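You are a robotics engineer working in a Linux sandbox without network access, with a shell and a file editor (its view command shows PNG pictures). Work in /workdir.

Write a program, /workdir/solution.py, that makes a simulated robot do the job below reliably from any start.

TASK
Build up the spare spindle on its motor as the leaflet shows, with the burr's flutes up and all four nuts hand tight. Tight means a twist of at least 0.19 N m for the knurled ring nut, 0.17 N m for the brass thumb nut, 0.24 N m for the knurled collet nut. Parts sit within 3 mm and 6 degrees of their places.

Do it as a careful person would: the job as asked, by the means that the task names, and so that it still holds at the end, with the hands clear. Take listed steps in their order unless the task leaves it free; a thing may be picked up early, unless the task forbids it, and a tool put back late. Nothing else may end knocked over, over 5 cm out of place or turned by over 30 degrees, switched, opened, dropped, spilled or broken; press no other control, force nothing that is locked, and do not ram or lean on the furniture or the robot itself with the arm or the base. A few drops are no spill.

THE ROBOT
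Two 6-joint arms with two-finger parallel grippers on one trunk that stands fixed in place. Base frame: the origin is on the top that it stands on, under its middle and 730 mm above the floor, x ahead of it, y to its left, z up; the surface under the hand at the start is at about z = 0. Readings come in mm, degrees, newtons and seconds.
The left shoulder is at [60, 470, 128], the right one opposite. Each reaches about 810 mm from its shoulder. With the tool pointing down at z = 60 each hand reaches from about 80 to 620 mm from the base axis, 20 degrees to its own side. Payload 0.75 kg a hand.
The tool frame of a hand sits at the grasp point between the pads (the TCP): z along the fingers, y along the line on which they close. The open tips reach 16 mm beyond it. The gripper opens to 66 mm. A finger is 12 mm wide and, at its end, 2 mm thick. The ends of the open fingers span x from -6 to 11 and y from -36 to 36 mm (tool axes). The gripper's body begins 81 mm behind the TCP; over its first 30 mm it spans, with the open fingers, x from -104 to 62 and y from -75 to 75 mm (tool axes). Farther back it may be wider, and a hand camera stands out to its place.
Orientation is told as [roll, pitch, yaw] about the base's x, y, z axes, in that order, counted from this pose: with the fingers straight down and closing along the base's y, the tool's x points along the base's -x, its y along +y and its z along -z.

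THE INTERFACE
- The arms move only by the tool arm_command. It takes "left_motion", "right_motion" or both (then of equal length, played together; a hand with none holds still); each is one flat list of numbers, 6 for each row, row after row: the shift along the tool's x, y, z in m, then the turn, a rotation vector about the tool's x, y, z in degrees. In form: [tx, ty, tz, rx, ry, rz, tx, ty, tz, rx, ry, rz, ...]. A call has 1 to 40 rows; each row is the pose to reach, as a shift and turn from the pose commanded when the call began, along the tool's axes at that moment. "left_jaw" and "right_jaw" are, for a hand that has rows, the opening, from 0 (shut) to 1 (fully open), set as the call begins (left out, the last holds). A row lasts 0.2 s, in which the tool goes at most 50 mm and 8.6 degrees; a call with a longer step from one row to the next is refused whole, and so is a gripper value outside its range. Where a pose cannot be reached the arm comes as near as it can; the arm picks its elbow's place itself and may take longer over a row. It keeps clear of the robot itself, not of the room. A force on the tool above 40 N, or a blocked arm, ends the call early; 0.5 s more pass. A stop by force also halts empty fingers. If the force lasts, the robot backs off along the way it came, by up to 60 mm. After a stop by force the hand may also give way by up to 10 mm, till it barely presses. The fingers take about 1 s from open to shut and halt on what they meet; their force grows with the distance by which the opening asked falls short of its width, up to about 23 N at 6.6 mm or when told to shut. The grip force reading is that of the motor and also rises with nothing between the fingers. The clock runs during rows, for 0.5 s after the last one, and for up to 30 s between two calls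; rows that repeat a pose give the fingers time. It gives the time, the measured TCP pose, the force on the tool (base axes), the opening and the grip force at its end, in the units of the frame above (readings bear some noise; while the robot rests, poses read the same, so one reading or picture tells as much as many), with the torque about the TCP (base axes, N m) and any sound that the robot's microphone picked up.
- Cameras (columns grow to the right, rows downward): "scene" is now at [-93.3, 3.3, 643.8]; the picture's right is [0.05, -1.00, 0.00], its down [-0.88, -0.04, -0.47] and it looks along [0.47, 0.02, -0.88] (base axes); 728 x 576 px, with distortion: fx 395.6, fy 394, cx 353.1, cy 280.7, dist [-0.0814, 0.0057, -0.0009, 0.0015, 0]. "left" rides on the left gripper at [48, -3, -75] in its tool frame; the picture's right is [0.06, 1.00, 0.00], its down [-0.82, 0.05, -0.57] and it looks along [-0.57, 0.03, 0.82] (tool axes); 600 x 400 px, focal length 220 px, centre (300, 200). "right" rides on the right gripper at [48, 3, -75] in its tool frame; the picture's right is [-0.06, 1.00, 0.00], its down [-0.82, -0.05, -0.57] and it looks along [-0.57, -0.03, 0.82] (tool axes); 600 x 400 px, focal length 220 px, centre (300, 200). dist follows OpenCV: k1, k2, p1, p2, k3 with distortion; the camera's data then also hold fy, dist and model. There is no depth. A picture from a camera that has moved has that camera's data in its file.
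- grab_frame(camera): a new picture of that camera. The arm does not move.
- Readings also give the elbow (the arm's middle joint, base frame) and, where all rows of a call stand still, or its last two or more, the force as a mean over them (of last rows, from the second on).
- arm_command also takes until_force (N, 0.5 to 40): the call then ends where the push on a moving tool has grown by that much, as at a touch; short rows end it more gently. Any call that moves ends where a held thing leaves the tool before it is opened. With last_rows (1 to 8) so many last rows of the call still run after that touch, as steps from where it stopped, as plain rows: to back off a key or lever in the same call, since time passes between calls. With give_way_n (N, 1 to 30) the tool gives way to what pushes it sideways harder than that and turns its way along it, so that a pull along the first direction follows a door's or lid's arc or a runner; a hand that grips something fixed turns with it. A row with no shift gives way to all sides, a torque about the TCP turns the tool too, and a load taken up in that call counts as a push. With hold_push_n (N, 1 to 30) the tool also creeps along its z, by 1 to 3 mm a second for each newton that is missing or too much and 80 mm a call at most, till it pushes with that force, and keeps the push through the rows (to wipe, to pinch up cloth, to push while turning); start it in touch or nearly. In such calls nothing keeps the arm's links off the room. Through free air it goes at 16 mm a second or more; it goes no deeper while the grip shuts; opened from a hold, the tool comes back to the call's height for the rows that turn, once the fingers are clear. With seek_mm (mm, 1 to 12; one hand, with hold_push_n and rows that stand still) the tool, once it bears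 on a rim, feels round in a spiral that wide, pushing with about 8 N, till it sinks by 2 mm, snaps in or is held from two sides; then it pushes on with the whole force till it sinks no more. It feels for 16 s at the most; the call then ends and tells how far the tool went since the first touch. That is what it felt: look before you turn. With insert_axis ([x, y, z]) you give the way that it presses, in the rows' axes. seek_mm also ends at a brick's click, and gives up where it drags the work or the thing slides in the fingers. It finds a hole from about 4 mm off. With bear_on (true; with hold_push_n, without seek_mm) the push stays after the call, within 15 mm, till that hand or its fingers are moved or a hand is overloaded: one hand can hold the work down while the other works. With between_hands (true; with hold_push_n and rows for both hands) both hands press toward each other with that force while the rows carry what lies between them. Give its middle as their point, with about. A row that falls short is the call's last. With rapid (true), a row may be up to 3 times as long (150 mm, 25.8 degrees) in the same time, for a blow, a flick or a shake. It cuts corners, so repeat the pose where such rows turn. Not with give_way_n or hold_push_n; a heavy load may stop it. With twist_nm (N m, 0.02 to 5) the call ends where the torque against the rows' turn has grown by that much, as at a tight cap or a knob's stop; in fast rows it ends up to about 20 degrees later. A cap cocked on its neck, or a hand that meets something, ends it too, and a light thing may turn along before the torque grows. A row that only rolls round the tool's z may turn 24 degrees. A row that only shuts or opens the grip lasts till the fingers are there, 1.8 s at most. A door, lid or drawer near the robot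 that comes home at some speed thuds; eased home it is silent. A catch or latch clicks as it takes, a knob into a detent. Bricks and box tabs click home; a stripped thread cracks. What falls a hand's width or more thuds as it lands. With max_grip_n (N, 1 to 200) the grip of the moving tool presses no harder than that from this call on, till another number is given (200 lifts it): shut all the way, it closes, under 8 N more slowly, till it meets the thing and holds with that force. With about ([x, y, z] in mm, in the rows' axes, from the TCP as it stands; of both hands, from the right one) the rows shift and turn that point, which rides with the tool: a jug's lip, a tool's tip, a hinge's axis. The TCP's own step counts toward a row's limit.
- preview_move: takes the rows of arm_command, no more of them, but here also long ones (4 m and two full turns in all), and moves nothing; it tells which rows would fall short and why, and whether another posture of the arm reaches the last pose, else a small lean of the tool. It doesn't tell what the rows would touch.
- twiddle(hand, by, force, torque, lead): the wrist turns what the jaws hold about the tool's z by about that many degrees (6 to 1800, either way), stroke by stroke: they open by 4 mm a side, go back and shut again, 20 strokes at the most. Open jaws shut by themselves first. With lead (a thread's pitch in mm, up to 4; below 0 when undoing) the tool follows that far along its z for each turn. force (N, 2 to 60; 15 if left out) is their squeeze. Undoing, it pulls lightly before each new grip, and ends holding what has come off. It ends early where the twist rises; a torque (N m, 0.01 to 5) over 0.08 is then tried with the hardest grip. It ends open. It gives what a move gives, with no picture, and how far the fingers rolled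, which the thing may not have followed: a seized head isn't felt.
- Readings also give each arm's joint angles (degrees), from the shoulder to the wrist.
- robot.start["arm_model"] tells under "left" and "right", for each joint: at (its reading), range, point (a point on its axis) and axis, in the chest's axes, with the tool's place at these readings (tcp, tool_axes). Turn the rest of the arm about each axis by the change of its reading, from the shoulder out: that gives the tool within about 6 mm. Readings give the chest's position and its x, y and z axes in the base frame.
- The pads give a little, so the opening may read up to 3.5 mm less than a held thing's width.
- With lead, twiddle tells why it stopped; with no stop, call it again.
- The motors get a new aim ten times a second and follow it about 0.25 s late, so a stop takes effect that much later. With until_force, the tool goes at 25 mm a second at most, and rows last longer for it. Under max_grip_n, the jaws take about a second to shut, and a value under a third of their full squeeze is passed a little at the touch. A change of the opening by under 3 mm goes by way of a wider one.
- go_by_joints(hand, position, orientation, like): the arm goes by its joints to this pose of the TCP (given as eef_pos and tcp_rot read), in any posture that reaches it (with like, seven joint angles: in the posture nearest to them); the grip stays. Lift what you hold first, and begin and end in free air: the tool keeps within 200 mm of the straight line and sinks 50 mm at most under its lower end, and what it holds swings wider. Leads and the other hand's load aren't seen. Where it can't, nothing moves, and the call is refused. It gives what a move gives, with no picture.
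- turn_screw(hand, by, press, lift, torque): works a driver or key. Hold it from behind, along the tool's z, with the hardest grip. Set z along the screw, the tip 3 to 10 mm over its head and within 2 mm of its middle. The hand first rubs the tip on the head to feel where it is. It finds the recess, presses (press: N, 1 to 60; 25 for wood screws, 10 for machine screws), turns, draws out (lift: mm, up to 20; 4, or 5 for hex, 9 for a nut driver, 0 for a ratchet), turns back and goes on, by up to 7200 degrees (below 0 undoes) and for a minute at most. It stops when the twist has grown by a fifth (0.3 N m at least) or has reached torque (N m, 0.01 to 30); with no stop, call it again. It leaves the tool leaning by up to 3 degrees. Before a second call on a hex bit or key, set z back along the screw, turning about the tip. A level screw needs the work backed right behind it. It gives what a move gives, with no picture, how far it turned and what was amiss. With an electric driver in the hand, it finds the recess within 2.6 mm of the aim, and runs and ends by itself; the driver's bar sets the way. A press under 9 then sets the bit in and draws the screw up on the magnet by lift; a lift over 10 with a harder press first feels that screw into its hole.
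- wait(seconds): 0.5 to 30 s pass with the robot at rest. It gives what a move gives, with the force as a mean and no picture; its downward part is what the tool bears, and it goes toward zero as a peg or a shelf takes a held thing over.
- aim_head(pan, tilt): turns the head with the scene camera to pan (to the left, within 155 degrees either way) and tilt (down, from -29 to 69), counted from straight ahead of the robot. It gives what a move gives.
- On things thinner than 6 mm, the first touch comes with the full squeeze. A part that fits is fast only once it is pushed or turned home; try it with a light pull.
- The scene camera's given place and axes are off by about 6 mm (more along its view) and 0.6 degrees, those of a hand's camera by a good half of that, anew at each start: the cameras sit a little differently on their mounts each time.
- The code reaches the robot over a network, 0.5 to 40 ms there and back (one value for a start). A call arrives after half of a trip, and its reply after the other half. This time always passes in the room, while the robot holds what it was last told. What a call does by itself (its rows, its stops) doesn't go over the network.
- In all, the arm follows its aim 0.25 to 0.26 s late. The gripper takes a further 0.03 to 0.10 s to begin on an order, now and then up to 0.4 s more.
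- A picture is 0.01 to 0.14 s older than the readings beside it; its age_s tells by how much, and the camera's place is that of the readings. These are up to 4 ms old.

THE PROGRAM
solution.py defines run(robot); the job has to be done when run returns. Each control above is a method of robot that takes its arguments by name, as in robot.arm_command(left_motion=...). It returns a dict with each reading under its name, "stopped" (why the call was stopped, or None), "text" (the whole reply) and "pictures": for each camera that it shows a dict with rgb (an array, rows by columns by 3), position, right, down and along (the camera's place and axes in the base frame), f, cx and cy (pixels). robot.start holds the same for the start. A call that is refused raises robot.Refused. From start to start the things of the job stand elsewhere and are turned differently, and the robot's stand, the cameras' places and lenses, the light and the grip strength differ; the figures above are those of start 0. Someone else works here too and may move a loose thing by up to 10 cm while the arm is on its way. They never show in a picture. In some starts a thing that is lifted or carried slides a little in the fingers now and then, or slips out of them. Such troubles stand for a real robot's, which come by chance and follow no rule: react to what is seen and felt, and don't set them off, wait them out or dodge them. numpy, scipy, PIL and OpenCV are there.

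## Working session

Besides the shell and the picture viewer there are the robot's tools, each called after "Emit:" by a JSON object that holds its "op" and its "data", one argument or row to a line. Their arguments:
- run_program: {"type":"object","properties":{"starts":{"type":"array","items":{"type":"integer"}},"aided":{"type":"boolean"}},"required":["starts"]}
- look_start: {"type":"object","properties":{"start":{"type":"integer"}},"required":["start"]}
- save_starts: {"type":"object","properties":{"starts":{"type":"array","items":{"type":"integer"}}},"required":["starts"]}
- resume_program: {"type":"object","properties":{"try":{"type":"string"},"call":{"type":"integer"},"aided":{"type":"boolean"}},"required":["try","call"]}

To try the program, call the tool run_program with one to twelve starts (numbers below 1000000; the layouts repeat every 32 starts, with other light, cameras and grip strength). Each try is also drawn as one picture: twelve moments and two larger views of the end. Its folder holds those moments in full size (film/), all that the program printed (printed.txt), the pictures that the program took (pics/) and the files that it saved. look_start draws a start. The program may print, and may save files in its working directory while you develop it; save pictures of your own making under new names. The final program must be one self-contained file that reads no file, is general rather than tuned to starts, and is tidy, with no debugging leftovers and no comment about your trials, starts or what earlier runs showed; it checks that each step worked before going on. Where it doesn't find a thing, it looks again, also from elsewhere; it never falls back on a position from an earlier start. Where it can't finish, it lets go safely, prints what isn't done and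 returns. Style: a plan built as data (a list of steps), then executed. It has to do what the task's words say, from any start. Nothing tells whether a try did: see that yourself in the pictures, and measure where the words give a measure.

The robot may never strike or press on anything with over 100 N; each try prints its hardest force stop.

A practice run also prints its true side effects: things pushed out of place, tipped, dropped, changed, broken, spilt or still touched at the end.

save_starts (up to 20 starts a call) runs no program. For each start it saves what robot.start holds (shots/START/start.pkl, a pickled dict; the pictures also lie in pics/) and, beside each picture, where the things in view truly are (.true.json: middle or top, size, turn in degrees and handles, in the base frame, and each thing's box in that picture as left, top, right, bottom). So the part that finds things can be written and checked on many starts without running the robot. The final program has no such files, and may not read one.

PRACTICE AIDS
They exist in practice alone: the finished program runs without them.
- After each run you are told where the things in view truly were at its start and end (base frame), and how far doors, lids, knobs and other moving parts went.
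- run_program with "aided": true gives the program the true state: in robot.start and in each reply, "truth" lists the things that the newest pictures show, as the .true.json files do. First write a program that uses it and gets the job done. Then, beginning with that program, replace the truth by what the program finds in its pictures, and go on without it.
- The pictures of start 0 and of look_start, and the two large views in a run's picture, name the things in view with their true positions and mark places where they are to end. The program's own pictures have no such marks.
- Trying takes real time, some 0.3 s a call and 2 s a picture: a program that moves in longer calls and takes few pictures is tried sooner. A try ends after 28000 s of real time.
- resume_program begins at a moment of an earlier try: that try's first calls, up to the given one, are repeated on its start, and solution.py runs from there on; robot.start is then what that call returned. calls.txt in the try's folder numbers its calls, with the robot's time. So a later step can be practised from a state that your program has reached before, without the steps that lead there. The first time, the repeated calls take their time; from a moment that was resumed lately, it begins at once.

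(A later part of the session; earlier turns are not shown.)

```bash
cd /workdir/dev; cat f_plan.py g_find.py
```

```text
from e_parts import *

# ---------------------------------------------------------------- moving among things


def facing(azimuth, lean, at=(0, 0, 0)):
    """A tool pose whose camera looks along the azimuth, its fingers leaning that way from straight down."""
    return pose(rz(azimuth) @ ry(-lean) @ DOWN, at)


BALLS = np.r_[[30] * 3, 38, [32] * 5, 42, 45]


def arm_room(arm, q, obstacles):
    """The room round the upper arm and the forearm, which are covered with balls."""
    waist, lift, bend = (q + arm.errors[JOINTS])[:3]
    ahead = level(waist)
    upper, offset, fore = (ahead * math.sin(a) + UP * math.cos(a) for a in np.radians([lift, lift + 90, lift + bend]))
    balls = np.r_[np.outer((0.6, 0.8, 1), UPPER_ARM * upper),
                  UPPER_ARM * upper + ELBOW_OFFSET * offset + np.outer(np.arange(8) / 7, FOREARM * fore)]
    return (obstacles.distance(carry(arm.root, balls)) - BALLS).min()


def clearance(arm, q, obstacles, within=30.0):
    """The room round an arm in a posture, with what it holds."""
    T = arm.tool_at(q)
    rooms = [obstacles.room(cloud, T, within) for cloud in hand_clouds(2 * round(arm.gap / 2))]
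    if arm.load:
        rooms.append(obstacles.room(arm.load.shape.cloud, T @ arm.load.T, within))
    return min(*rooms, arm_room(arm, q, obstacles) + 15)


def postures(stations, spacing=36.0):
    """Postures from station to station, about `spacing` mm of the hand's way apart."""
    path = []
    for a, b in itertools.pairwise(stations):
        A, B = (link_poses(np.eye(4), q)[-1] for q in (a, b))
        way = max(norm(A[:3, 3] - B[:3, 3]), 5.0 * np.abs(b - a).max(), 5.0 * norm(between(A, B)[3:]))
        count = max(1, math.ceil(way / spacing))
        path += [a + (b - a) * (k + 1) / count for k in range(count)]
    return path


def raised(arm, q, height):
    """The posture with the tool lifted to a height, drawn in and tipped forward as far as that needs."""
    T = arm.tool_at(q)
    if T[2, 3] >= height:
        return q
    inward = -level(heading(T[:3, 3] - arm.root[:3, 3]))
    for back, tip in sorted(itertools.product((0, 30, 70, 120, 180), (0, 15, 30, 50)), key=lambda v: v[0] + 3 * v[1]):
        R = turn(np.cross(UP, inward) * tip) @ T[:3, :3]
        up = arm.joints(pose(R, np.r_[T[:2, 3], height] + back * inward), 1)
        if joint_room(up) > 0 and np.abs(up - q).max() < 110:
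            return up
    return q


def explore(start, goal, is_free):
    """Stations between two postures, from a tree of free moves grown out of each; None if the trees do not meet."""
    random, trees = np.random.default_rng(0), ([[start]], [[goal]])
    for attempt in range(600):
        growing, other = trees[::1 - 2 * (attempt % 2)]
        branch = growing[random.integers(len(growing))]
        q = branch[-1] + random.normal(size=6) * random.uniform(0.1, 1) * (25, 20, 20, 35, 30, 50)
        if joint_room(q) > 0 and is_free([branch[-1], q]):
            growing.append(branch + [q])
            nearest = min(other, key=lambda branch: norm((branch[-1] - q) * (3, 3, 2, 1, 1, 0.5)))
            if is_free([q, nearest[-1]]):
                stations = (growing[-1] + nearest[::-1])[::1 - 2 * (attempt % 2)]
                for k in range(len(stations) - 2, 0, -1):
                    if is_free([stations[k - 1], stations[k + 1]]):
                        del stations[k]
                return stations
    return None


def route(arm, goal, bodies, margin=22.0):
    """A path of postures to the goal that keeps off the bodies."""
    start, obstacles = arm.q, Obstacles(bodies)
    ends = [(arm.tool_at(q)[:3, 3], clearance(arm, q, obstacles, margin)) for q in (start, goal)]

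    def lack(stations, enough):
        """The worst share of the room wanted that is lacking on the way; it is not followed up beyond `enough`."""
        worst = 0.0
        for q in postures(stations, 18):
            at = arm.tool_at(q)[:3, 3]
            need = min([margin] + [room - 1.0 + 0.25 * norm(at - end) for end, room in ends])
            worst = max(worst, (need - clearance(arm, q, obstacles, margin)) / max(need, 1.0))
            if worst >= enough:
                break
        return worst

    ways = [[start, goal]]
    for height in (130, 190, 250, 310, 370, 430):
        up, down = raised(arm, start, height), raised(arm, goal, height)
        rest = raised(arm, np.array([(start[0] + goal[0]) / 2, -20, 110, 0, 90, (start[5] + goal[5]) / 2]), height)
        ways += [[start, up, goal], [start, down, goal], [start, up, down, goal], [start, up, rest, down, goal]]
    ways = [[q for k, q in enumerate(way) if k == 0 or q is not way[k - 1]] for way in ways]
    best, least = None, 0.6
    for way in sorted({np.array(way).tobytes(): way for way in ways}.values(), key=lambda way: len(postures(way))):
        if least > 0 and (worst := lack(way, least)) < least:
            best, least = way, worst
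    if least > 0.35:
        best = explore(start, goal, lambda way: lack(way, 0.3) < 0.3) or best
    if best is None:
        raise Trouble(f"no free way for the {arm.hand} arm")
    *path, a, b = [start] + postures(best)
    return (path + [a])[1:] + [a + (b - a) * share for share in (0.6, 0.9, 1.0)]


def hand_room(arm, T, gaps, obstacles):
    """The room round the fingertips, and that round the rest of the hand and the arm."""
    tips, rest = (obstacles.room(cloud, T, 10) for cloud in hand_clouds(*gaps))
    return tips, min(rest, arm_room(arm, arm.rough_joints(T), obstacles) - 5)


def way_out(arm, T, gap, bodies):
    """A pose to which the open hand can back straight away from T, with room there to open it fully."""
    obstacles, best = Obstacles(bodies), (-np.inf, T)
    needs = np.minimum(hand_room(arm, T, (gap,), obstacles), 3) - 0.5
    options = itertools.product((50, 75, 35), (0, 20, -20, 45, -45, 70, -70, 90), (0, 15, 30))
    for length, slant, lean in sorted(options, key=lambda v: abs(v[0] - 55) + abs(v[1]) + 1.5 * v[2]):
        move = np.r_[ry(-slant) @ (0, 0, -length), 0, -lean, 0]
        poses = [nudged(T, move * share) for share in (0.08, 0.16, 0.3, 0.45, 0.6, 0.8, 1.0)]
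        if min(joint_room(arm.rough_joints(P)) for P in poses[2::2]) > 0:
            merit = min(min(hand_room(arm, poses[-1], (JAW,), obstacles)) / 8 - 1,
                        min((hand_room(arm, P, (gap,), obstacles) - needs).min() for P in poses))
            if merit >= 0:
                return poses[-1]
            best = max(best, (merit, poses[-1]), key=lambda entry: entry[0])
    return best[1]


def viewpoint(arm, target, bodies, azimuth, lean, distance, margin=30.0):
    """A posture, near the wish, from which the hand's camera has the target in plain view."""
    ray, obstacles = np.array([-0.33, 0.0, 0.944]), Obstacles(bodies)
    options = itertools.product((0, 20, -20, 40, -40, 70, -70, 100, -100), (0, 12, -12, 25, -25, 40, -40, 55), (0, 35, 80, 130))
    for swerve, tip, back in sorted(options, key=lambda v: abs(v[0]) + 1.5 * abs(v[1]) + 0.6 * v[2]):
        T = facing(azimuth + swerve, lean + tip, target) @ pose(p=-arm.lens[:3, 3] - ray * (distance + back))
        q = arm.joints(T, 1)
        if joint_room(q) > 3 and clearance(arm, q, obstacles, margin) >= margin - 0.01:
            eye = carry(T, arm.lens[:3, 3])
            if not any(body.hides(np.array([target + 22 * unit(eye - target)]), eye)[0] for body in bodies):
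                return arm.joints(T)
    return None
from f_plan import *

# ---------------------------------------------------------------- finding things


def head_view(robot, gaze):
    robot.aim_head(pan=gaze[0], tilt=gaze[1])
    picture = robot.grab_frame(camera="scene")["pictures"]["scene"]
    return View(picture, camera_of(picture))


def find_motor(view):
    """The motor's pose in the base frame, from a head picture placed in that frame; None if it isn't seen."""
    r, g, b = np.moveaxis(view.soft, 2, 0)
    blue = cv2.morphologyEx(((b > 1.35 * r + 4) & (b > 1.12 * g)).astype(np.uint8), cv2.MORPH_CLOSE, np.ones((9, 9)))
    _, _, stats, middles = cv2.connectedComponentsWithStats(blue)
    best = None
    for k in 1 + np.argsort(-stats[1:, cv2.CC_STAT_AREA])[:3]:
        body = Body(RIG, shift(*view.on_level(middles[k], 20)[:2]) @ shift(25))
        for size, swing_ in ((60, 12), (12, 3), (4, 1)):
            steps = np.array([(x, y, 0, 0, 0, a) for x in np.linspace(-size, size, 21)
                              for y in np.linspace(-size, size, 21) for a in np.linspace(-swing_, swing_, 9)])
            body.T = nudged(body.T, steps[edge_scores(body, [view], steps, spacing=6)[0].argmax()])
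        found = fit(body, [view], spread_of(8, 8, 8, 0.7, 0.7, 2), reaches=(5, 4, 3, 2, 1.5))
        if best is None or found.share * found.count > best.share * best.count:
            best = found
    return best.T if best and best.share > 0.3 else None


def find_leaflet(view):
    """The pose of the leaflet's foot, behind the board, from the rim of its white sheet; None if it isn't seen."""
    points, out = SHEET.solids[0].outline(0, 0, 25)
    white, at = view.soft.min(2), np.array([190.0, 0.0, 0.0])
    for half, step, width in (((60, 420, 6), (6, 6, 2), 6), ((6, 6, 2), (1, 1, 0.25), 3)):
        tries = at + np.array(list(itertools.product(*(np.arange(-h, h + 0.1, s) for h, s in zip(half, step)))))
        poses = np.array([pose(rz(a), (x, y, 0)) @ SHEET_LEAN for x, y, a in tries])
        inner, outer = (view.read(white, view.project(np.einsum("mij,nj->mni", poses[:, :3, :3], points + side * out)
                                                      + poses[:, None, :3, 3])) for side in (-width, width))
        scores = np.clip((inner - outer) / 25, -0.5, 1).mean(1)
        at = tries[scores.argmax()]
    return pose(rz(at[2]), (*at[:2], 0)) @ shift(-2.5) if scores.max() > 0.45 else None


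def downhill(xy, radius):
    """The way down if there is a step in the ground within the radius, else None."""
    ways = level(np.arange(0, 360, 15))[:, :2]
    heights = ground(xy + ways * radius)
    return heading((heights.mean() - heights) @ ways) if np.ptp(heights) else None


def tipped(azimuth, tilt):
    return turn(level(azimuth + 90) * tilt)


def stances(kind, xy):
    """The ways a part may rest here, each as (rotation, whether it rests flat)."""
    slope = downhill(xy, kind.shape.radius + 5)
    ends = (0,) if kind.either_way or kind in (SHIELD, BURR) else (0, 180)
    spins = [rz(a) for a in ((0,) if kind.round else range(0, 180, 12))]
    found = [(ry(end) @ spin, True) for end in ends for spin in spins]
    if kind is not SHIELD:
        found += [(tipped(a, kind.lying) @ rz(a + roll), True) for a in range(0, 180 if kind.either_way else 360, 15)
                  for roll in ((0,) if kind.round else (-15, 0, 15))]
    if slope is not None:
        tilts = {SHIELD: (8,), HOUSING: (15,)}.get(kind, (15, 30, 48, 68))
        ways = (0,) if not kind.round else (0, -30, 30, 180, 150, 210) if kind.width < 20 else (0, -30, 30)
        found += [(tipped(slope + way, tilt) @ ry(end) @ spin, False)
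                  for tilt in tilts for end in ends for spin in spins for way in ways]
    return found


def resting_spread(part, shift_=3.0, turn_=6.0):
    """How far a part may be from where it is thought to rest; one that rests flat keeps its height and tilt."""
    tilt = 1.5 if 0.03 < abs(part.T[2, 2]) < 0.5 else 0.4
    spread = spread_of(shift_, shift_, 0.3, tilt, tilt, turn_) if part.flat else spread_of(*[shift_] * 3, *[turn_] * 3)
    return spread_about(spread, inv(part.T) @ pose(p=part.middle)) + spread_of(0, 0, 0, 0, 0, turn_)


def evidence(part, views, covers, steps=np.zeros((1, 6))):
    """How much the pictures speak for a part, at each of some nudges."""
    scores, count = edge_scores(part, views, steps, covers, 3.0)
    return scores - 0.2 * count


def refined(part, views, covers, shift_=3.0, turn_=6.0):
    """The part laid on the edges of the pictures, and scored by those that it meets and misses."""
    spread, start = resting_spread(part, shift_, turn_), part.T
    for size in (1.0, 0.1):
        steps = scatter(spread * size, 500)
        start = nudged(start, steps[edge_scores(Body(part.shape, start), views, steps, covers, 3.0)[0].argmax()])
    found = fit(part, views, 2 * spread, covers, (3, 2, 1.5, 1.5), start)
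    part.T, part.share = found.T, found.share
    part.score = found.count * (found.share - 0.35 + 0.04 * part.flat)
    DBG.append((part.kind.name[-6:],round(angle(part.T[:3,2],UP)),part.flat,round(found.share,2),found.count,round(part.score)))  # dev
    return part


DBG=[]  # dev
def locate(kind, views, xy, radius, covers, tries=4):
    """The likeliest pose of a part of this kind near xy; the views come with the best one first."""
    span = np.arange(-radius, radius + 0.1, max(1.5, radius / 8))
    grid = np.array([(x, y, z) for x in span for y in span for z in (0, -4, 4)])
    rough = []
    for R, flat in stances(kind, xy):
        part = Part(kind, rested(kind.shape, R, xy))
        ways = grid[::3] if flat else grid
        if flat:
            ways = np.c_[ways[:, :2], ground(xy + ways[:, :2]) - carry(part.T, kind.shape.skin(4)[0])[:, 2].min()]
        scores = evidence(part, views[:3], (), np.c_[ways @ R, np.zeros_like(ways)])
        rough.append((scores.max(), shift(*ways[scores.argmax()]) @ part.T, flat))
    rough.sort(key=lambda entry: -entry[0])
    chosen = [(shift(*BURR_HOLE, MAT), False)] if kind is BURR and norm(np.subtract(xy, BURR_HOLE)) < radius + 15 else []
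    for _, T, flat in rough:
        if all(angle(T[:3, 2], other[:3, 2]) > 25 or not kind.round and angle(T[:3, 0], other[:3, 0]) > 15 for other, _ in chosen):
            if len(chosen) < tries or flat and abs(T[2, 2]) > 0.99 and len(chosen) < tries + 2:
                chosen.append((T, flat))
    near = carry(chosen[0][0], np.array(list(itertools.product(*np.linspace(kind.shape.low - 8, kind.shape.high + 8, 4).T))))
    covers = [body for body in covers if not all(view.shows(near, [body]).sum() == view.shows(near).sum() for view in views)]
    return max((refined(Part(kind, T, flat), views, covers) for T, flat in chosen), key=lambda part: part.score)


CELL = 3.0
FIELD = np.stack(np.meshgrid(np.arange(-321, 340, CELL), np.arange(-522, 520, CELL), indexing="ij"), -1)
PLACES = np.dstack([FIELD, ground(FIELD.reshape(-1, 2)).reshape(FIELD.shape[:2])])

# In this order the parts are looked for: the colour that gives them away, and the size of the patch that it makes.
CLUES = (("red", 20, (BEARING,)), ("blue", 18, (RING_NUT,)), ("orange", 17, (DUST_RING,)), ("purple", 5, (BURR,)),
         ("brass", 15, (SPACER, THUMB_NUT)), ("black", 38, (SHIELD,)), ("odd", 30, (HOUSING,)),
         ("odd", 8, (COLLET_NUT, COLLET, DOWEL)), ("upright", 0, (DOWEL,)))
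SURE = 0.62               # a share of its edges that leaves little doubt about a part


@functools.lru_cache(24)
def tints(view):
    """Masks of the colours that the parts have; the green mat serves to judge them."""
    mat = PLACES[::4, ::4][PLACES[::4, ::4, 2] == MAT]
    mat = mat[view.shows(mat + UP, [Body(RIG, np.eye(4))])]
    green = np.median(view.read(view.soft, view.project(mat)), 0) if len(mat) > 40 else (130, 150, 135)
    r, g, b = np.moveaxis(np.log(view.soft / np.float32(green) + 0.03), 2, 0)
    red, blue, light = r - g, b - g, (r + g + b) / 3
    grey = (red > 0.045) & (red < 0.19) & (blue > 0.01) & (blue < 0.17) & (view.soft.max(2) < 245)
    edgy = cv2.morphologyEx((norm(view.grain, axis=2) > 0.3).astype(np.uint8), cv2.MORPH_CLOSE, np.ones((5, 5))) > 0
    return {"blue": (red < -0.12) & (blue > 0.3), "orange": (red > 0.42) & (blue < -0.2) & (blue > -1.15 * red),
            "brass": (blue < -0.38) & (blue < -1.3 * red), "red": (red > 0.38) & (np.abs(blue) < 0.14),
            "purple": (red > 0.25) & (blue > 0.2), "black": grey & (light < -0.3), "odd": grey | edgy}


def bare(view, bodies):
    """A mask of where the picture should show nothing but the table, the mat and unknown things."""
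    free = view.open & view.outline(np.r_[PLACES[::13, ::15], PLACES[::13, ::15] + 30 * UP].reshape(-1, 3))
    for body, solid in ((body, solid) for body in bodies for solid in body.shape.solids):
        if solid is not BOARD:
            free &= 1 - view.outline(carry(body.T, solid.hull), 4)
    rims = view.project(np.concatenate([BOARD.outline(BOARD.r, z, 1.0)[0] for z in (0, MAT / 2, MAT)]))
    u, v = rims[(rims > 0).all(1) & (rims < view.size - 1).all(1)].round().astype(int).T
    lines = np.zeros_like(free)
    lines[v, u] = 1
    return free & (1 - cv2.dilate(lines, np.ones((7, 7))))


def spots(views, bodies, colour, radius, count):
    """The places where most views agree on an unknown patch of this colour and size, the clearest first."""
    tally, seen = np.zeros((2, 2, *FIELD.shape[:2]))
    for view in views:
        free, near = bare(view, bodies), np.minimum(view.f / norm(PLACES - view.eye, axis=2), 1.0)
        for k, height in enumerate((5, 20)):
            uv = view.project(PLACES + height * UP)
            seen[k] += near * view.read(free, uv)
            tally[k] += near * view.read(free & tints(view)[colour], uv)
    disc = cv2.getStructuringElement(cv2.MORPH_ELLIPSE, (2 * round(radius / CELL) + 1,) * 2).astype(float)
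    votes = cv2.filter2D((tally / (seen + 0.2)).max(0), -1, disc / disc.sum(), borderType=cv2.BORDER_CONSTANT)
    found = []
    while len(found) < count and votes.max() > (0.25 if colour == "odd" else 0.04):
        found.append(FIELD.reshape(-1, 2)[votes.argmax()])
        votes[norm(FIELD - found[-1], axis=2) < radius + 16] = 0
    return found


def nearest_views(views, xy, covers, count=4):
    """The views that show a place best."""
    points = np.r_[xy, ground(np.array([xy]))] + np.array([(9, 0, 8), (-9, 0, 8), (0, 9, 8), (0, -9, 8), (0, 0, 20)])
    merits = [view.shows(points, covers).mean() * view.f / norm(view.eye - points[-1]) for view in views]
    return [views[k] for k in np.argsort(merits)[::-1][:count] if merits[k] > 0.3 * max(merits)]


def comb(kind, views, bodies, count):
    """The places where the edges of the pictures best suit a slim part that stands upright."""
    offsets = np.array(list(itertools.product(np.arange(-24, 24, 1.5), repeat=2)))
    obstacles, found = Obstacles(bodies), []
    for xy in FIELD[8::16, 8::16].reshape(-1, 2):
        feet = np.c_[xy + offsets, ground(xy + offsets)]
        feet = feet[obstacles.distance(feet + 8 * UP) > kind.width / 2]
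        if len(feet) and (near := nearest_views(views, xy, bodies[:1], 5)):
            part = Part(kind, shift(*xy, MAT))
            scores = evidence(part, near, (), np.c_[feet - part.T[:3, 3], 0 * feet])
            found.append((scores.max(), feet[scores.argmax(), :2]))
    return [xy for score, xy in sorted(found, key=lambda entry: -entry[0])[:count] if score > 0]


def suspects(views, bodies, colour, radius, count):
    """Places that are worth trying for parts of this colour."""
    if colour == "upright":
        return comb(DOWEL, views, bodies, count + 3)
    return [np.array(BURR_HOLE, float)] * (colour == "purple") + spots(views, bodies, colour, radius, count + 1 + 2 * (colour == "odd"))


def search(views, covers, known):
    """The parts of the kit that these pictures show, besides the known ones; and places that need a closer look."""
    parts, unclear = list(known), []
    for colour, radius, kinds in CLUES:
        lacking = {kind: kind.count - sum(part.kind is kind for part in parts) for kind in kinds}
        count, options = sum(lacking.values()), []
        for xy in suspects(views, covers + parts, colour, radius, count) if count else ():
            sure = [part for part in options if part.share > SURE]
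            if len(sure) >= count and len(kinds) == 1:
                break
            if not any(norm(part.middle[:2] - xy) < part.shape.radius + 6 for part in sure):
                if near := nearest_views(views, xy, covers):
                    options += [locate(kind, near, xy, 7 + radius / 2, covers + parts) for kind in kinds if lacking[kind]]
        for part in sorted(options, key=lambda part: -part.score):
            if lacking[part.kind] and not any(part.meets(other) for other in parts):
                if part.share > 0.42 and part.score > 18:
                    lacking[part.kind] -= 1
                    parts.append(part)
                elif part.score > 0:
                    unclear.append(part)
    return parts[len(known):], sorted(unclear, key=lambda part: -part.score)
```

```bash
cd /workdir/dev; cat h_grip.py i_bench.py
```

```text
from g_find import *

# ---------------------------------------------------------------- choosing a grip

BACK_OFF = 50.0           # from where the open hand looks at what it is about to take
LIFT = 26.0
SPARES = (14.0, 7.0)      # by which the jaws open wider than a part: as a rule, and in a tight spot
REACHES = (6, 4.5, 3, 1.5, 0, -1.5, -3)
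FLIP = pose(ry(180))


def pinch(spin, lean, height, reach):
    """The tool's pose in a part's frame; the fingertips reach so far past the part's axis."""
    return facing(spin, lean, (0, 0, height)) @ shift(-min(2.0, abs(lean) / 10), 0, reach - TIP)


def opening_for(kind, spare=SPARES[0]):
    return min(JAW, kind.width + spare)


def strain(arm, T):
    """How awkward a tool pose is for an arm; infinite out of its reach."""
    q = arm.rough_joints(T)
    room = joint_room(q)
    if room < 3:
        return np.inf
    return (max(0, 42 - q[2]) / 7 + max(0, q[2] - 140) / 8 + max(0, 35 - q[4]) / 8 + max(0, 12 - room) / 8
            + abs(q[3]) / 45 + abs(q[5]) / 200 + max(0, abs(q[5]) - 100) / 20)


@dataclass
class Place:
    """Where a part is to go, straight down from above. Heights are those of its foot."""
    at: tuple
    seat: float               # where it comes to rest
    ledges: tuple = ()        # where it may catch on its way, from the top down
    guide: float = 0.0        # the height on the part that has to be led best
    turns: range = range(0, 360, 10)      # by which it may be turned about its axis
    stance: np.ndarray = field(default_factory=lambda: np.eye(3))
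    cost: float = 0.0
    base: Body = None         # what the place is on, if that may be pushed about

    def pose(self, spin=0.0, height=None):
        """The pose of a part there, on its seat or at another height."""
        T = pose(self.stance @ rz(spin), (*self.at, self.seat if height is None else height))
        return self.base.T @ T if self.base else T

    @property
    def top(self):
        return max(self.ledges, default=self.seat)


@dataclass
class Grip:
    """A way to take a part and to bring it to a place."""
    arm: Arm
    take: np.ndarray          # the tool's pose as it takes the part
    opening: float
    hold: np.ndarray          # the part's pose in the tool's frame
    place: Place
    spin: float               # of the part at its place
    cost: float


def ways_to_put(arm, kind, hold, place):
    """The spins of a held part at a place that the arm can reach, each after its cost."""
    found = []
    for spin in place.turns:
        tool = place.pose(spin) @ inv(hold)
        if tool[2, 2] < 0 and (abs(tool[2, 1]) < 0.09 or not kind.round or place.stance[2, 2] > 0.7):
            found.append((max(strain(arm, tool), 0.8 * strain(arm, shift(z=place.top - place.seat + 16) @ tool)), spin))
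    return [entry for entry in found if entry[0] < np.inf]


def best_put(arm, kind, hold, places, obstacles):
    """For a part that is held so, the best (cost, place, spin); None if there is no room at any."""
    best, gaps = None, (kind.width, opening_for(kind))
    ways = [(cost + place.cost, place, spin) for place in places for cost, spin in ways_to_put(arm, kind, hold, place)]
    for cost, place, spin in sorted(ways, key=lambda entry: entry[0])[:60]:
        if best and cost > best[0]:
            break
        tips, rest = hand_room(arm, place.pose(spin, place.seat + 0.5) @ inv(hold), gaps, obstacles)
        if tips > 0.8 and rest > 3:
            cost += max(0, 2.5 - tips) + max(0, 10 - rest) / 2
            if best is None or cost < best[0]:
                best = cost, place, spin
    return best


def pinches(part, arms, leans):
    """All pinches of a part that an arm can reach, as (cost, arm, the part's pose, spin, lean, height)."""
    kind, found = part.kind, []
    for T in [part.T] + [part.T @ shift(z=kind.shape.high[2]) @ FLIP] * kind.either_way:
        up = T[2, :3]
        first = heading(up) if norm(up[:2]) > 0.05 else 0 if not kind.round else -heading(T[:3, 0])
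        for spin, lean in itertools.product(first + np.arange(0, 360, 15), leans):
            R = T[:3, :3] @ facing(spin, lean)[:3, :3]
            if R[2, 2] > -0.35 or abs(R[2, 1]) > 0.45:
                continue
            for arm, (rank, height) in itertools.product(arms, enumerate(kind.heights)):
                tool = T @ pinch(spin, lean, height, 4)
                if (cost := strain(arm, tool)) < np.inf:
                    cost = (max(cost, strain(arm, tool @ shift(z=-BACK_OFF)) - 1, strain(arm, shift(z=LIFT) @ tool) - 1)
                            + leans[lean] + 0.4 * rank
                            + 8 * abs(R[2, 1]) + 3.4 * (1 + R[2, 2]))
                    found.append((cost, arm, T, spin, lean, height))
    return sorted((entry for entry in found if entry[0] < np.inf), key=lambda entry: entry[0])


def choose_grip(part, places, arms, bodies, leans, shunned=(), spare=SPARES[0]):
    """The best way to bring a part to one of the places in one go, or None. Tool poses that failed are shunned."""
    kind, best, puts = part.kind, None, {}
    gaps, obstacles, itself = (kind.width, opening_for(kind, spare)), Obstacles(bodies), Obstacles([part])
    least = min((place.cost for place in places), default=None)
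    for cost, arm, T, spin, lean, height in pinches(part, arms, leans) if places else ():
        if best and cost + least + 0.5 > best.cost:
            break
        for reach in REACHES:
            hold = inv(pinch(spin, lean, height, reach))
            take = T @ inv(hold)
            key = arm.hand, lean, height, reach, round(spin) * (not kind.round)
            if puts.get(key, True) is None:
                continue
            if min(itself.room(cloud, take, 3) for cloud in hand_clouds(kind.width + 6)) < 2.0:
                continue
            tips, rest = hand_room(arm, take, gaps, obstacles)
            if rest < 1.5 and reach == REACHES[0] and hand_room(arm, take @ shift(z=-9), gaps, obstacles)[1] < 3:
                break
            if tips < 1.0 or rest < 3 or min(hand_room(arm, take @ shift(z=-BACK_OFF), (JAW,), obstacles)) < 5:
                continue
            if min(min(hand_room(arm, take @ shift(z=-back), gaps[1:], obstacles)) for back in (12, 28)) < 1.0:
                continue
            if key not in puts:
                puts[key] = best_put(arm, kind, inv(pinch(spin * (not kind.round), lean, height, reach)), places, obstacles)
            if puts[key]:
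                total = cost + puts[key][0] + (REACHES[0] - reach) / 4 + max(0, 1.8 - tips) + max(0, 10 - rest) / 2
                total += sum(max(0, 6 - norm(between(take, other)) / 10) for other in shunned)
                if best is None or total < best.cost:
                    if arm.refuses(take):
                        break
                    best = Grip(arm, take, gaps[1], hold, puts[key][1], puts[key][2] - spin * kind.round, total)
                if tips > 1.8:
                    break
    return best


def free_spots(kind, arms, bodies, count):
    """Level spots with room for a part and a hand, first those that suit all of these arms."""
    obstacles, found = Obstacles(bodies), []
    round_it = np.concatenate([r * level(np.arange(0, 360, 20)) for r in (0, kind.shape.radius + 10, kind.shape.radius + 26)])
    for at in PLACES[30:-30:8, 50:-50:8].reshape(-1, 3):
        if at[2] <= MAT and downhill(at[:2], kind.shape.radius + 8) is None and obstacles.distance(at + 7 * UP + round_it).min() > 6:
            strains = [min(strain(arm, facing(heading(at - arm.root[:3, 3]), lean, at + 25 * UP)) + lean / 25
                           for lean in (0, 25)) for arm in arms]
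            crowding = max(0, 110 - obstacles.distance(at + [115 * UP])[0]) / 12
            found.append((np.minimum(strains, 7).sum() + crowding + (at[2] < MAT), at[:2]))
    chosen = []
    for _, xy in sorted(found, key=lambda entry: entry[0]):
        if len(chosen) < count and all(norm(xy - other) > 70 for other in chosen):
            chosen.append(xy)
    return chosen


def standing_places(kind, arms, bodies):
    """Places for a part on its foot: some for both arms, and one that is handy for each."""
    spots_ = free_spots(kind, arms, bodies, 4) + [xy for arm in arms for xy in free_spots(kind, [arm], bodies, 1)]
    return [Place(tuple(xy), ground(xy[None])[0]) for xy in spots_]


def lying_places(kind, arms, bodies):
    """Places for a part on its side, with its top towards an arm, which can then stand it up."""
    places = []
    for arm in arms:
        for xy in free_spots(kind, [arm], bodies, 3):
            azimuth = heading(arm.root[:2, 3] - xy)
            T = rested(kind.shape, tipped(azimuth, kind.lying) @ rz(azimuth), xy)
            places.append(Place(tuple(T[:2, 3]), T[2, 3], turns=range(0, 360, 10 if kind.round else 180), stance=T[:3, :3]))
    return places


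EASY_LEANS = {lean: (abs(lean - 20) / 30) ** 2 for lean in range(-20, 71, 10)}
WIDE_LEANS = EASY_LEANS | {lean: -lean / 15 for lean in range(-60, -29, 10)}
ALL_LEANS = {lean: abs(abs(lean) - 90) / 60 for lean in range(-150, 151, 10) if abs(lean) > 35}
DETOUR = 5.0              # the cost of putting a part down on the way


def cheapest(*grips):
    return min(filter(None, grips), key=lambda grip: grip.cost, default=None)


def plan_grip(part, place, leans, arms, bodies, shunned=()):
    """The next grip that gets a part to its place: straight there, or first to where it can be taken better."""
    kind = part.kind

    def direct(part, *more):
        return choose_grip(part, [place], arms, bodies, leans, *more)

    def standing_up(part, *more):
        return choose_grip(part, stops, arms, bodies, WIDE_LEANS, *more)

    def priced(places, *ways):
        """Those places from which the part can go on, with what that costs."""
        for stop in places:
            onward = cheapest(*(way(Part(kind, stop.pose())) for way in ways))
            stop.cost = DETOUR + onward.cost if onward else np.inf
        return [stop for stop in places if stop.cost < np.inf]

    stops = sides = None
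    for spare in SPARES:
        best = direct(part, shunned, spare)
        if not best or best.cost > 10:
            stops = stops or priced(standing_places(kind, arms, bodies), direct)
            best = cheapest(best, standing_up(part, shunned, spare))
        if part.T[2, 2] < 0.9 and (not best or best.cost > 14):
            sides = sides or priced(lying_places(kind, arms, bodies), direct, standing_up)
            best = cheapest(best, choose_grip(part, sides, arms, bodies, ALL_LEANS, shunned, spare))
        if best:
            return best
    return None
from h_grip import *

# ---------------------------------------------------------------- the bench

RESTS = {"left": np.array([-12.0, -35.0, 112.0, 0.0, 100.0, 0.0]), "right": np.array([12.0, -35.0, 112.0, 0.0, 100.0, 0.0])}
GAZES = ((3, 55), (3, 65), (20, 50), (-15, 50))

# Views that cover the bench: (point looked at, azimuth, lean, distance).
SURVEY = {
    "left": (((0, 130, MAT), -65, -5, 330), ((-130, 200, 0), -100, -10, 260), ((40, 350, 0), -25, -10, 270),
             ((180, 220, 0), -35, 0, 250), ((150, 20, MAT), -75, 10, 250)),
    "right": (((0, -130, MAT), 65, -5, 330), ((-130, -190, 0), 100, -10, 250), ((10, -340, 0), 30, -10, 250),
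              ((120, -230, MAT), 60, -10, 240), ((130, -60, MAT), 75, 10, 250))}


class Bench:
    """The robot, and what it knows of the things before it. Poses are told on the board, from the motor's place."""

    def __init__(self, robot):
        self.robot = robot
        self.motor, self.board = Body(MOTOR, np.eye(4)), Body(KIT_BOARD, np.eye(4))
        self.motor_doubt = None                   # a covariance, once the motor has been pushed from its place
        self.leaflet, self.parts = [], []
        self.views, self.unclear = [], []         # pictures since a part was last moved, and what they leave open
        motor = next((T for gaze in GAZES if (T := find_motor(head_view(robot, gaze))) is not None), None)
        if motor is None:
            raise Trouble("the motor is not in sight")
        stand = inv(pose(rz(heading(motor[:3, 0])), (*motor[:2, 3], 0)))
        self.fixtures = fixtures(stand)
        self.arms = {hand: Arm(robot, hand, stand) for hand in HANDS}

    def now(self): return max(arm.reply['time'] for arm in self.arms.values()), self.robot.n  # dev
    def bodies(self, *but):
        return [self.motor, self.board] + self.fixtures + self.leaflet + [part for part in self.parts if part not in but]

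    def covers(self):
        """What may hide a loose part, other than loose parts."""
        return [self.motor, self.board] + self.fixtures[1:] + self.leaflet

    def built(self):
        return [self.motor] + [part for part in self.parts if part.fitted]

    def loose(self, kind=None):
        return [part for part in self.parts if not part.fitted and kind in (None, part.kind)]

    def forget(self, part):
        self.parts.remove(part)
        self.views, self.unclear = [], [part]

    # -- moving

    def go(self, arm, goal):
        """Takes an arm to a posture, with the other one out of its way."""
        if goal is not RESTS[arm.hand]:
            self.rest(arm)
        path = route(arm, goal, self.bodies(), 22 if len(arm.sights) > 1 else 50)
        arm.sag *= 0.4
        stopped = arm.follow(path + path[-1:] * 2, None if arm.load else JAW)
        if stopped:
            raise Trouble(f"the {arm.hand} arm was stopped on its way: {stopped}")

    def rest(self, *but):
        for arm in self.arms.values():
            if arm not in but and np.abs(arm.q - RESTS[arm.hand]).max() > 8:
                self.go(arm, RESTS[arm.hand])

    # -- looking

    def look(self, arm, between_fingers=False):
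        """A picture from a hand, placed by the motor and the board in it."""
        view = arm.snap()
        covers = self.parts + ([Body(arm.load.shape, arm.tool @ arm.load.T)] if arm.load else [])
        if len(arm.sights) > 5 and norm(view.eye - self.motor.middle) < 300:
            self.follow_motor(view, covers)
        arm.sight(view, Body(Group(self.board, self.motor), np.eye(4)), covers)
        if between_fingers:
            view.unmask()
        view.discount([self.motor, self.board] + self.leaflet[:1], covers)
        return view

    def follow_motor(self, view, covers):
        """Notes it when the motor has been pushed about on the board, and then goes on refining its place."""
        spread = spread_about(spread_of(1.5, 1.5, 1.5, 0.3, 0.3, 0.3), view.camera)
        board = fit(self.board, [view], spread, covers + [self.motor], (5, 4, 3, 2, 1.5), spacing=4)
        if board.share < 0.75 or board.count < 90:
            return
        motor, pushed = Body(MOTOR, board.T @ self.motor.T), spread_of(5, 5, 0.1, 0.02, 0.02, 3)
        steps = np.array([(x, y, 0, 0, 0, a) for x in range(-9, 10) for y in range(-9, 10) for a in range(-4, 5)])
        start = nudged(motor.T, steps[edge_scores(motor, [view], steps, covers, 5)[0].argmax()])
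        found = fit(motor, [view], pushed, covers, (3, 2, 1.5), start, 4)
        still = fit(motor, [view], spread_of(0.3, 0.3, 0.3, 0.05, 0.05, 0.1), covers, (2, 1.5), spacing=4)
        if found.count < 60 or found.share < 0.45:
            return
        if found.share > still.share + 0.22:
            self.motor_doubt = pushed
        if self.motor_doubt is not None:
            self.motor_doubt = np.linalg.inv(np.linalg.inv(self.motor_doubt) + 0.1 * found.sharpness)
            x, y, *_, yaw = self.motor_doubt @ (0.1 * found.sharpness) @ between(motor.T, found.T)
            move = self.motor.T @ pose(rz(yaw), (x, y, 0)) @ inv(self.motor.T)
            for body in self.built():
                body.T = move @ body.T
            log('  MOTOR', between(np.eye(4), self.motor.T)[[0, 1, 5]], round(still.share, 2), round(found.share, 2), found.count)  # dev

    def look_over(self, gaze):
        """Adds a picture from the head."""
        self.rest()
        view = head_view(self.robot, gaze)
        if (motor := find_motor(view)) is not None:
            view.camera = inv(motor) @ view.camera
            if not self.leaflet and (foot := find_leaflet(view)) is not None:
                self.leaflet = [Body(SHEET, foot @ SHEET_LEAN), Body(SHEET_FOOT, foot)]
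            view.discount([self.motor, self.board] + self.leaflet[:1])
            self.views.append(view)
            keep(view, 'head')  # dev

    def look_at(self, arm, target, azimuth, lean, distance, margin=24.0, but=()):
        """Adds a picture from a hand; none if the hand cannot get there."""
        goal = viewpoint(arm, np.array(target, float), self.bodies(*but), azimuth, lean, distance, margin if arm.sights else 70)
        if goal is None:
            return []
        self.go(arm, goal)
        self.views.append(self.look(arm))
        keep(self.views[-1], 'survey' if distance > 235 else 'near', at=target)  # dev
        return self.views[-1:]

    def nearer_arm(self, point):
        return min(self.arms.values(), key=lambda arm: norm(point - arm.root[:3, 3]))

    def survey(self, hands=HANDS, swerve=0):
        for hand in hands:
            for target, azimuth, lean, distance in SURVEY[hand]:
                self.look_at(self.arms[hand], target, azimuth + swerve, lean, distance, 30)

    def note_parts(self):
        found, self.unclear = search(self.views, self.covers(), self.parts)
        self.parts += found
        log('  found', [(p.kind.name[-8:], p.middle.round().tolist(), round(p.tilt), round(p.share, 2)) for p in found], 'unclear', [(p.kind.name[-8:], p.middle.round().tolist(), round(p.score)) for p in self.unclear])  # dev

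    def take_stock(self):
        """Finds the leaflet and the parts."""
        for gaze in GAZES:
            if not self.leaflet:
                self.look_over(gaze)
        self.survey()
        self.note_parts()
        for kind in KINDS:
            with contextlib.suppress(Hopeless):
                self.seek(kind, kind.count, 1)

    def seek(self, kind, count, rounds=3):
        """Looks further and further afield until so many loose parts of a kind are known."""
        def enough():
            return len(self.loose(kind)) >= count

        for last in [part for part in self.unclear if part.kind is kind and not self.views and not enough()]:
            arm = self.nearer_arm(last.middle)
            self.look_at(arm, last.middle, heading(last.middle - arm.root[:3, 3]), -10, 300)
            self.note_parts()
        for gaze, swerve in zip(GAZES, (0, 30, -30)[:rounds]):
            if not enough() and (swerve or len(self.views) < 8):
                self.views = []
                self.look_over(gaze)
                self.survey(swerve=swerve)
                self.parts = [part for part in self.parts if part.fitted]
                self.note_parts()
            tried = []
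            for guess in [part for part in self.unclear if part.kind is kind]:
                if not enough() and len(tried) < 5 and all(norm(guess.middle - other.middle) > 20 for other in tried):
                    tried.append(guess)
                    if not any(guess.meets(part) for part in self.parts):
                        self.inspect(guess)
        if not enough():
            raise Hopeless(f"the {kind.name} is nowhere to be seen")

    def inspect(self, part):
        """Looks closely at a part, from two sides unless it plainly stands upright; None if it isn't there."""
        arm, views, found = self.nearer_arm(part.middle), [], part
        azimuth, covers = heading(part.middle - arm.root[:3, 3]), self.covers() + [p for p in self.parts if p is not part]
        kinds = next(kinds for _, _, kinds in CLUES if part.kind in kinds)
        kinds = [kind for kind in kinds if kind is part.kind or sum(p.kind is kind for p in self.parts) < kind.count]
        for swerve, lean in ((0, 25), (80, 0), (-80, 0)):
            views += self.look_at(arm, found.middle, azimuth + swerve, lean, 115 + 1.5 * part.shape.radius, but=[part])
            if views:
                found = max((locate(kind, views, part.middle[:2], 8, covers) for kind in kinds), key=lambda p: p.score)
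                log('  inspect', found.kind.name, found.middle, round(angle(found.T[:3, 2], UP)), found.flat, round(found.share, 2), round(found.score), true(self, found.kind, found.middle))  # dev
                keep(views[-1], 'inspect', bodies=[(found.kind.name, found.T)])  # dev
                if found.share > SURE and (found.flat and found.tilt < 3 or len(views) > 1) or found.share < 0.3:
                    break
        if found.share < 0.45:
            if part in self.parts:
                self.forget(part)
            return None
        self.parts = [other for other in self.parts if other is not part] + [found]
        return found

    def fetchable(self, kind, xy):
        """A loose part of this kind, just seen from close by; of two, the one that lies to the side of xy."""
        self.seek(kind, 1)
        part = max(self.loose(kind), key=lambda part: part.middle[1] * np.sign(xy[1] + 0.5) + 1000 * (part.middle[2] > FLANGE))
        if part.middle[2] > FLANGE:
            return part
        found = self.inspect(part)
        if found is None or found.kind is not kind:
            raise Lost(f"the {kind.name} is not where it was")
        return found
```

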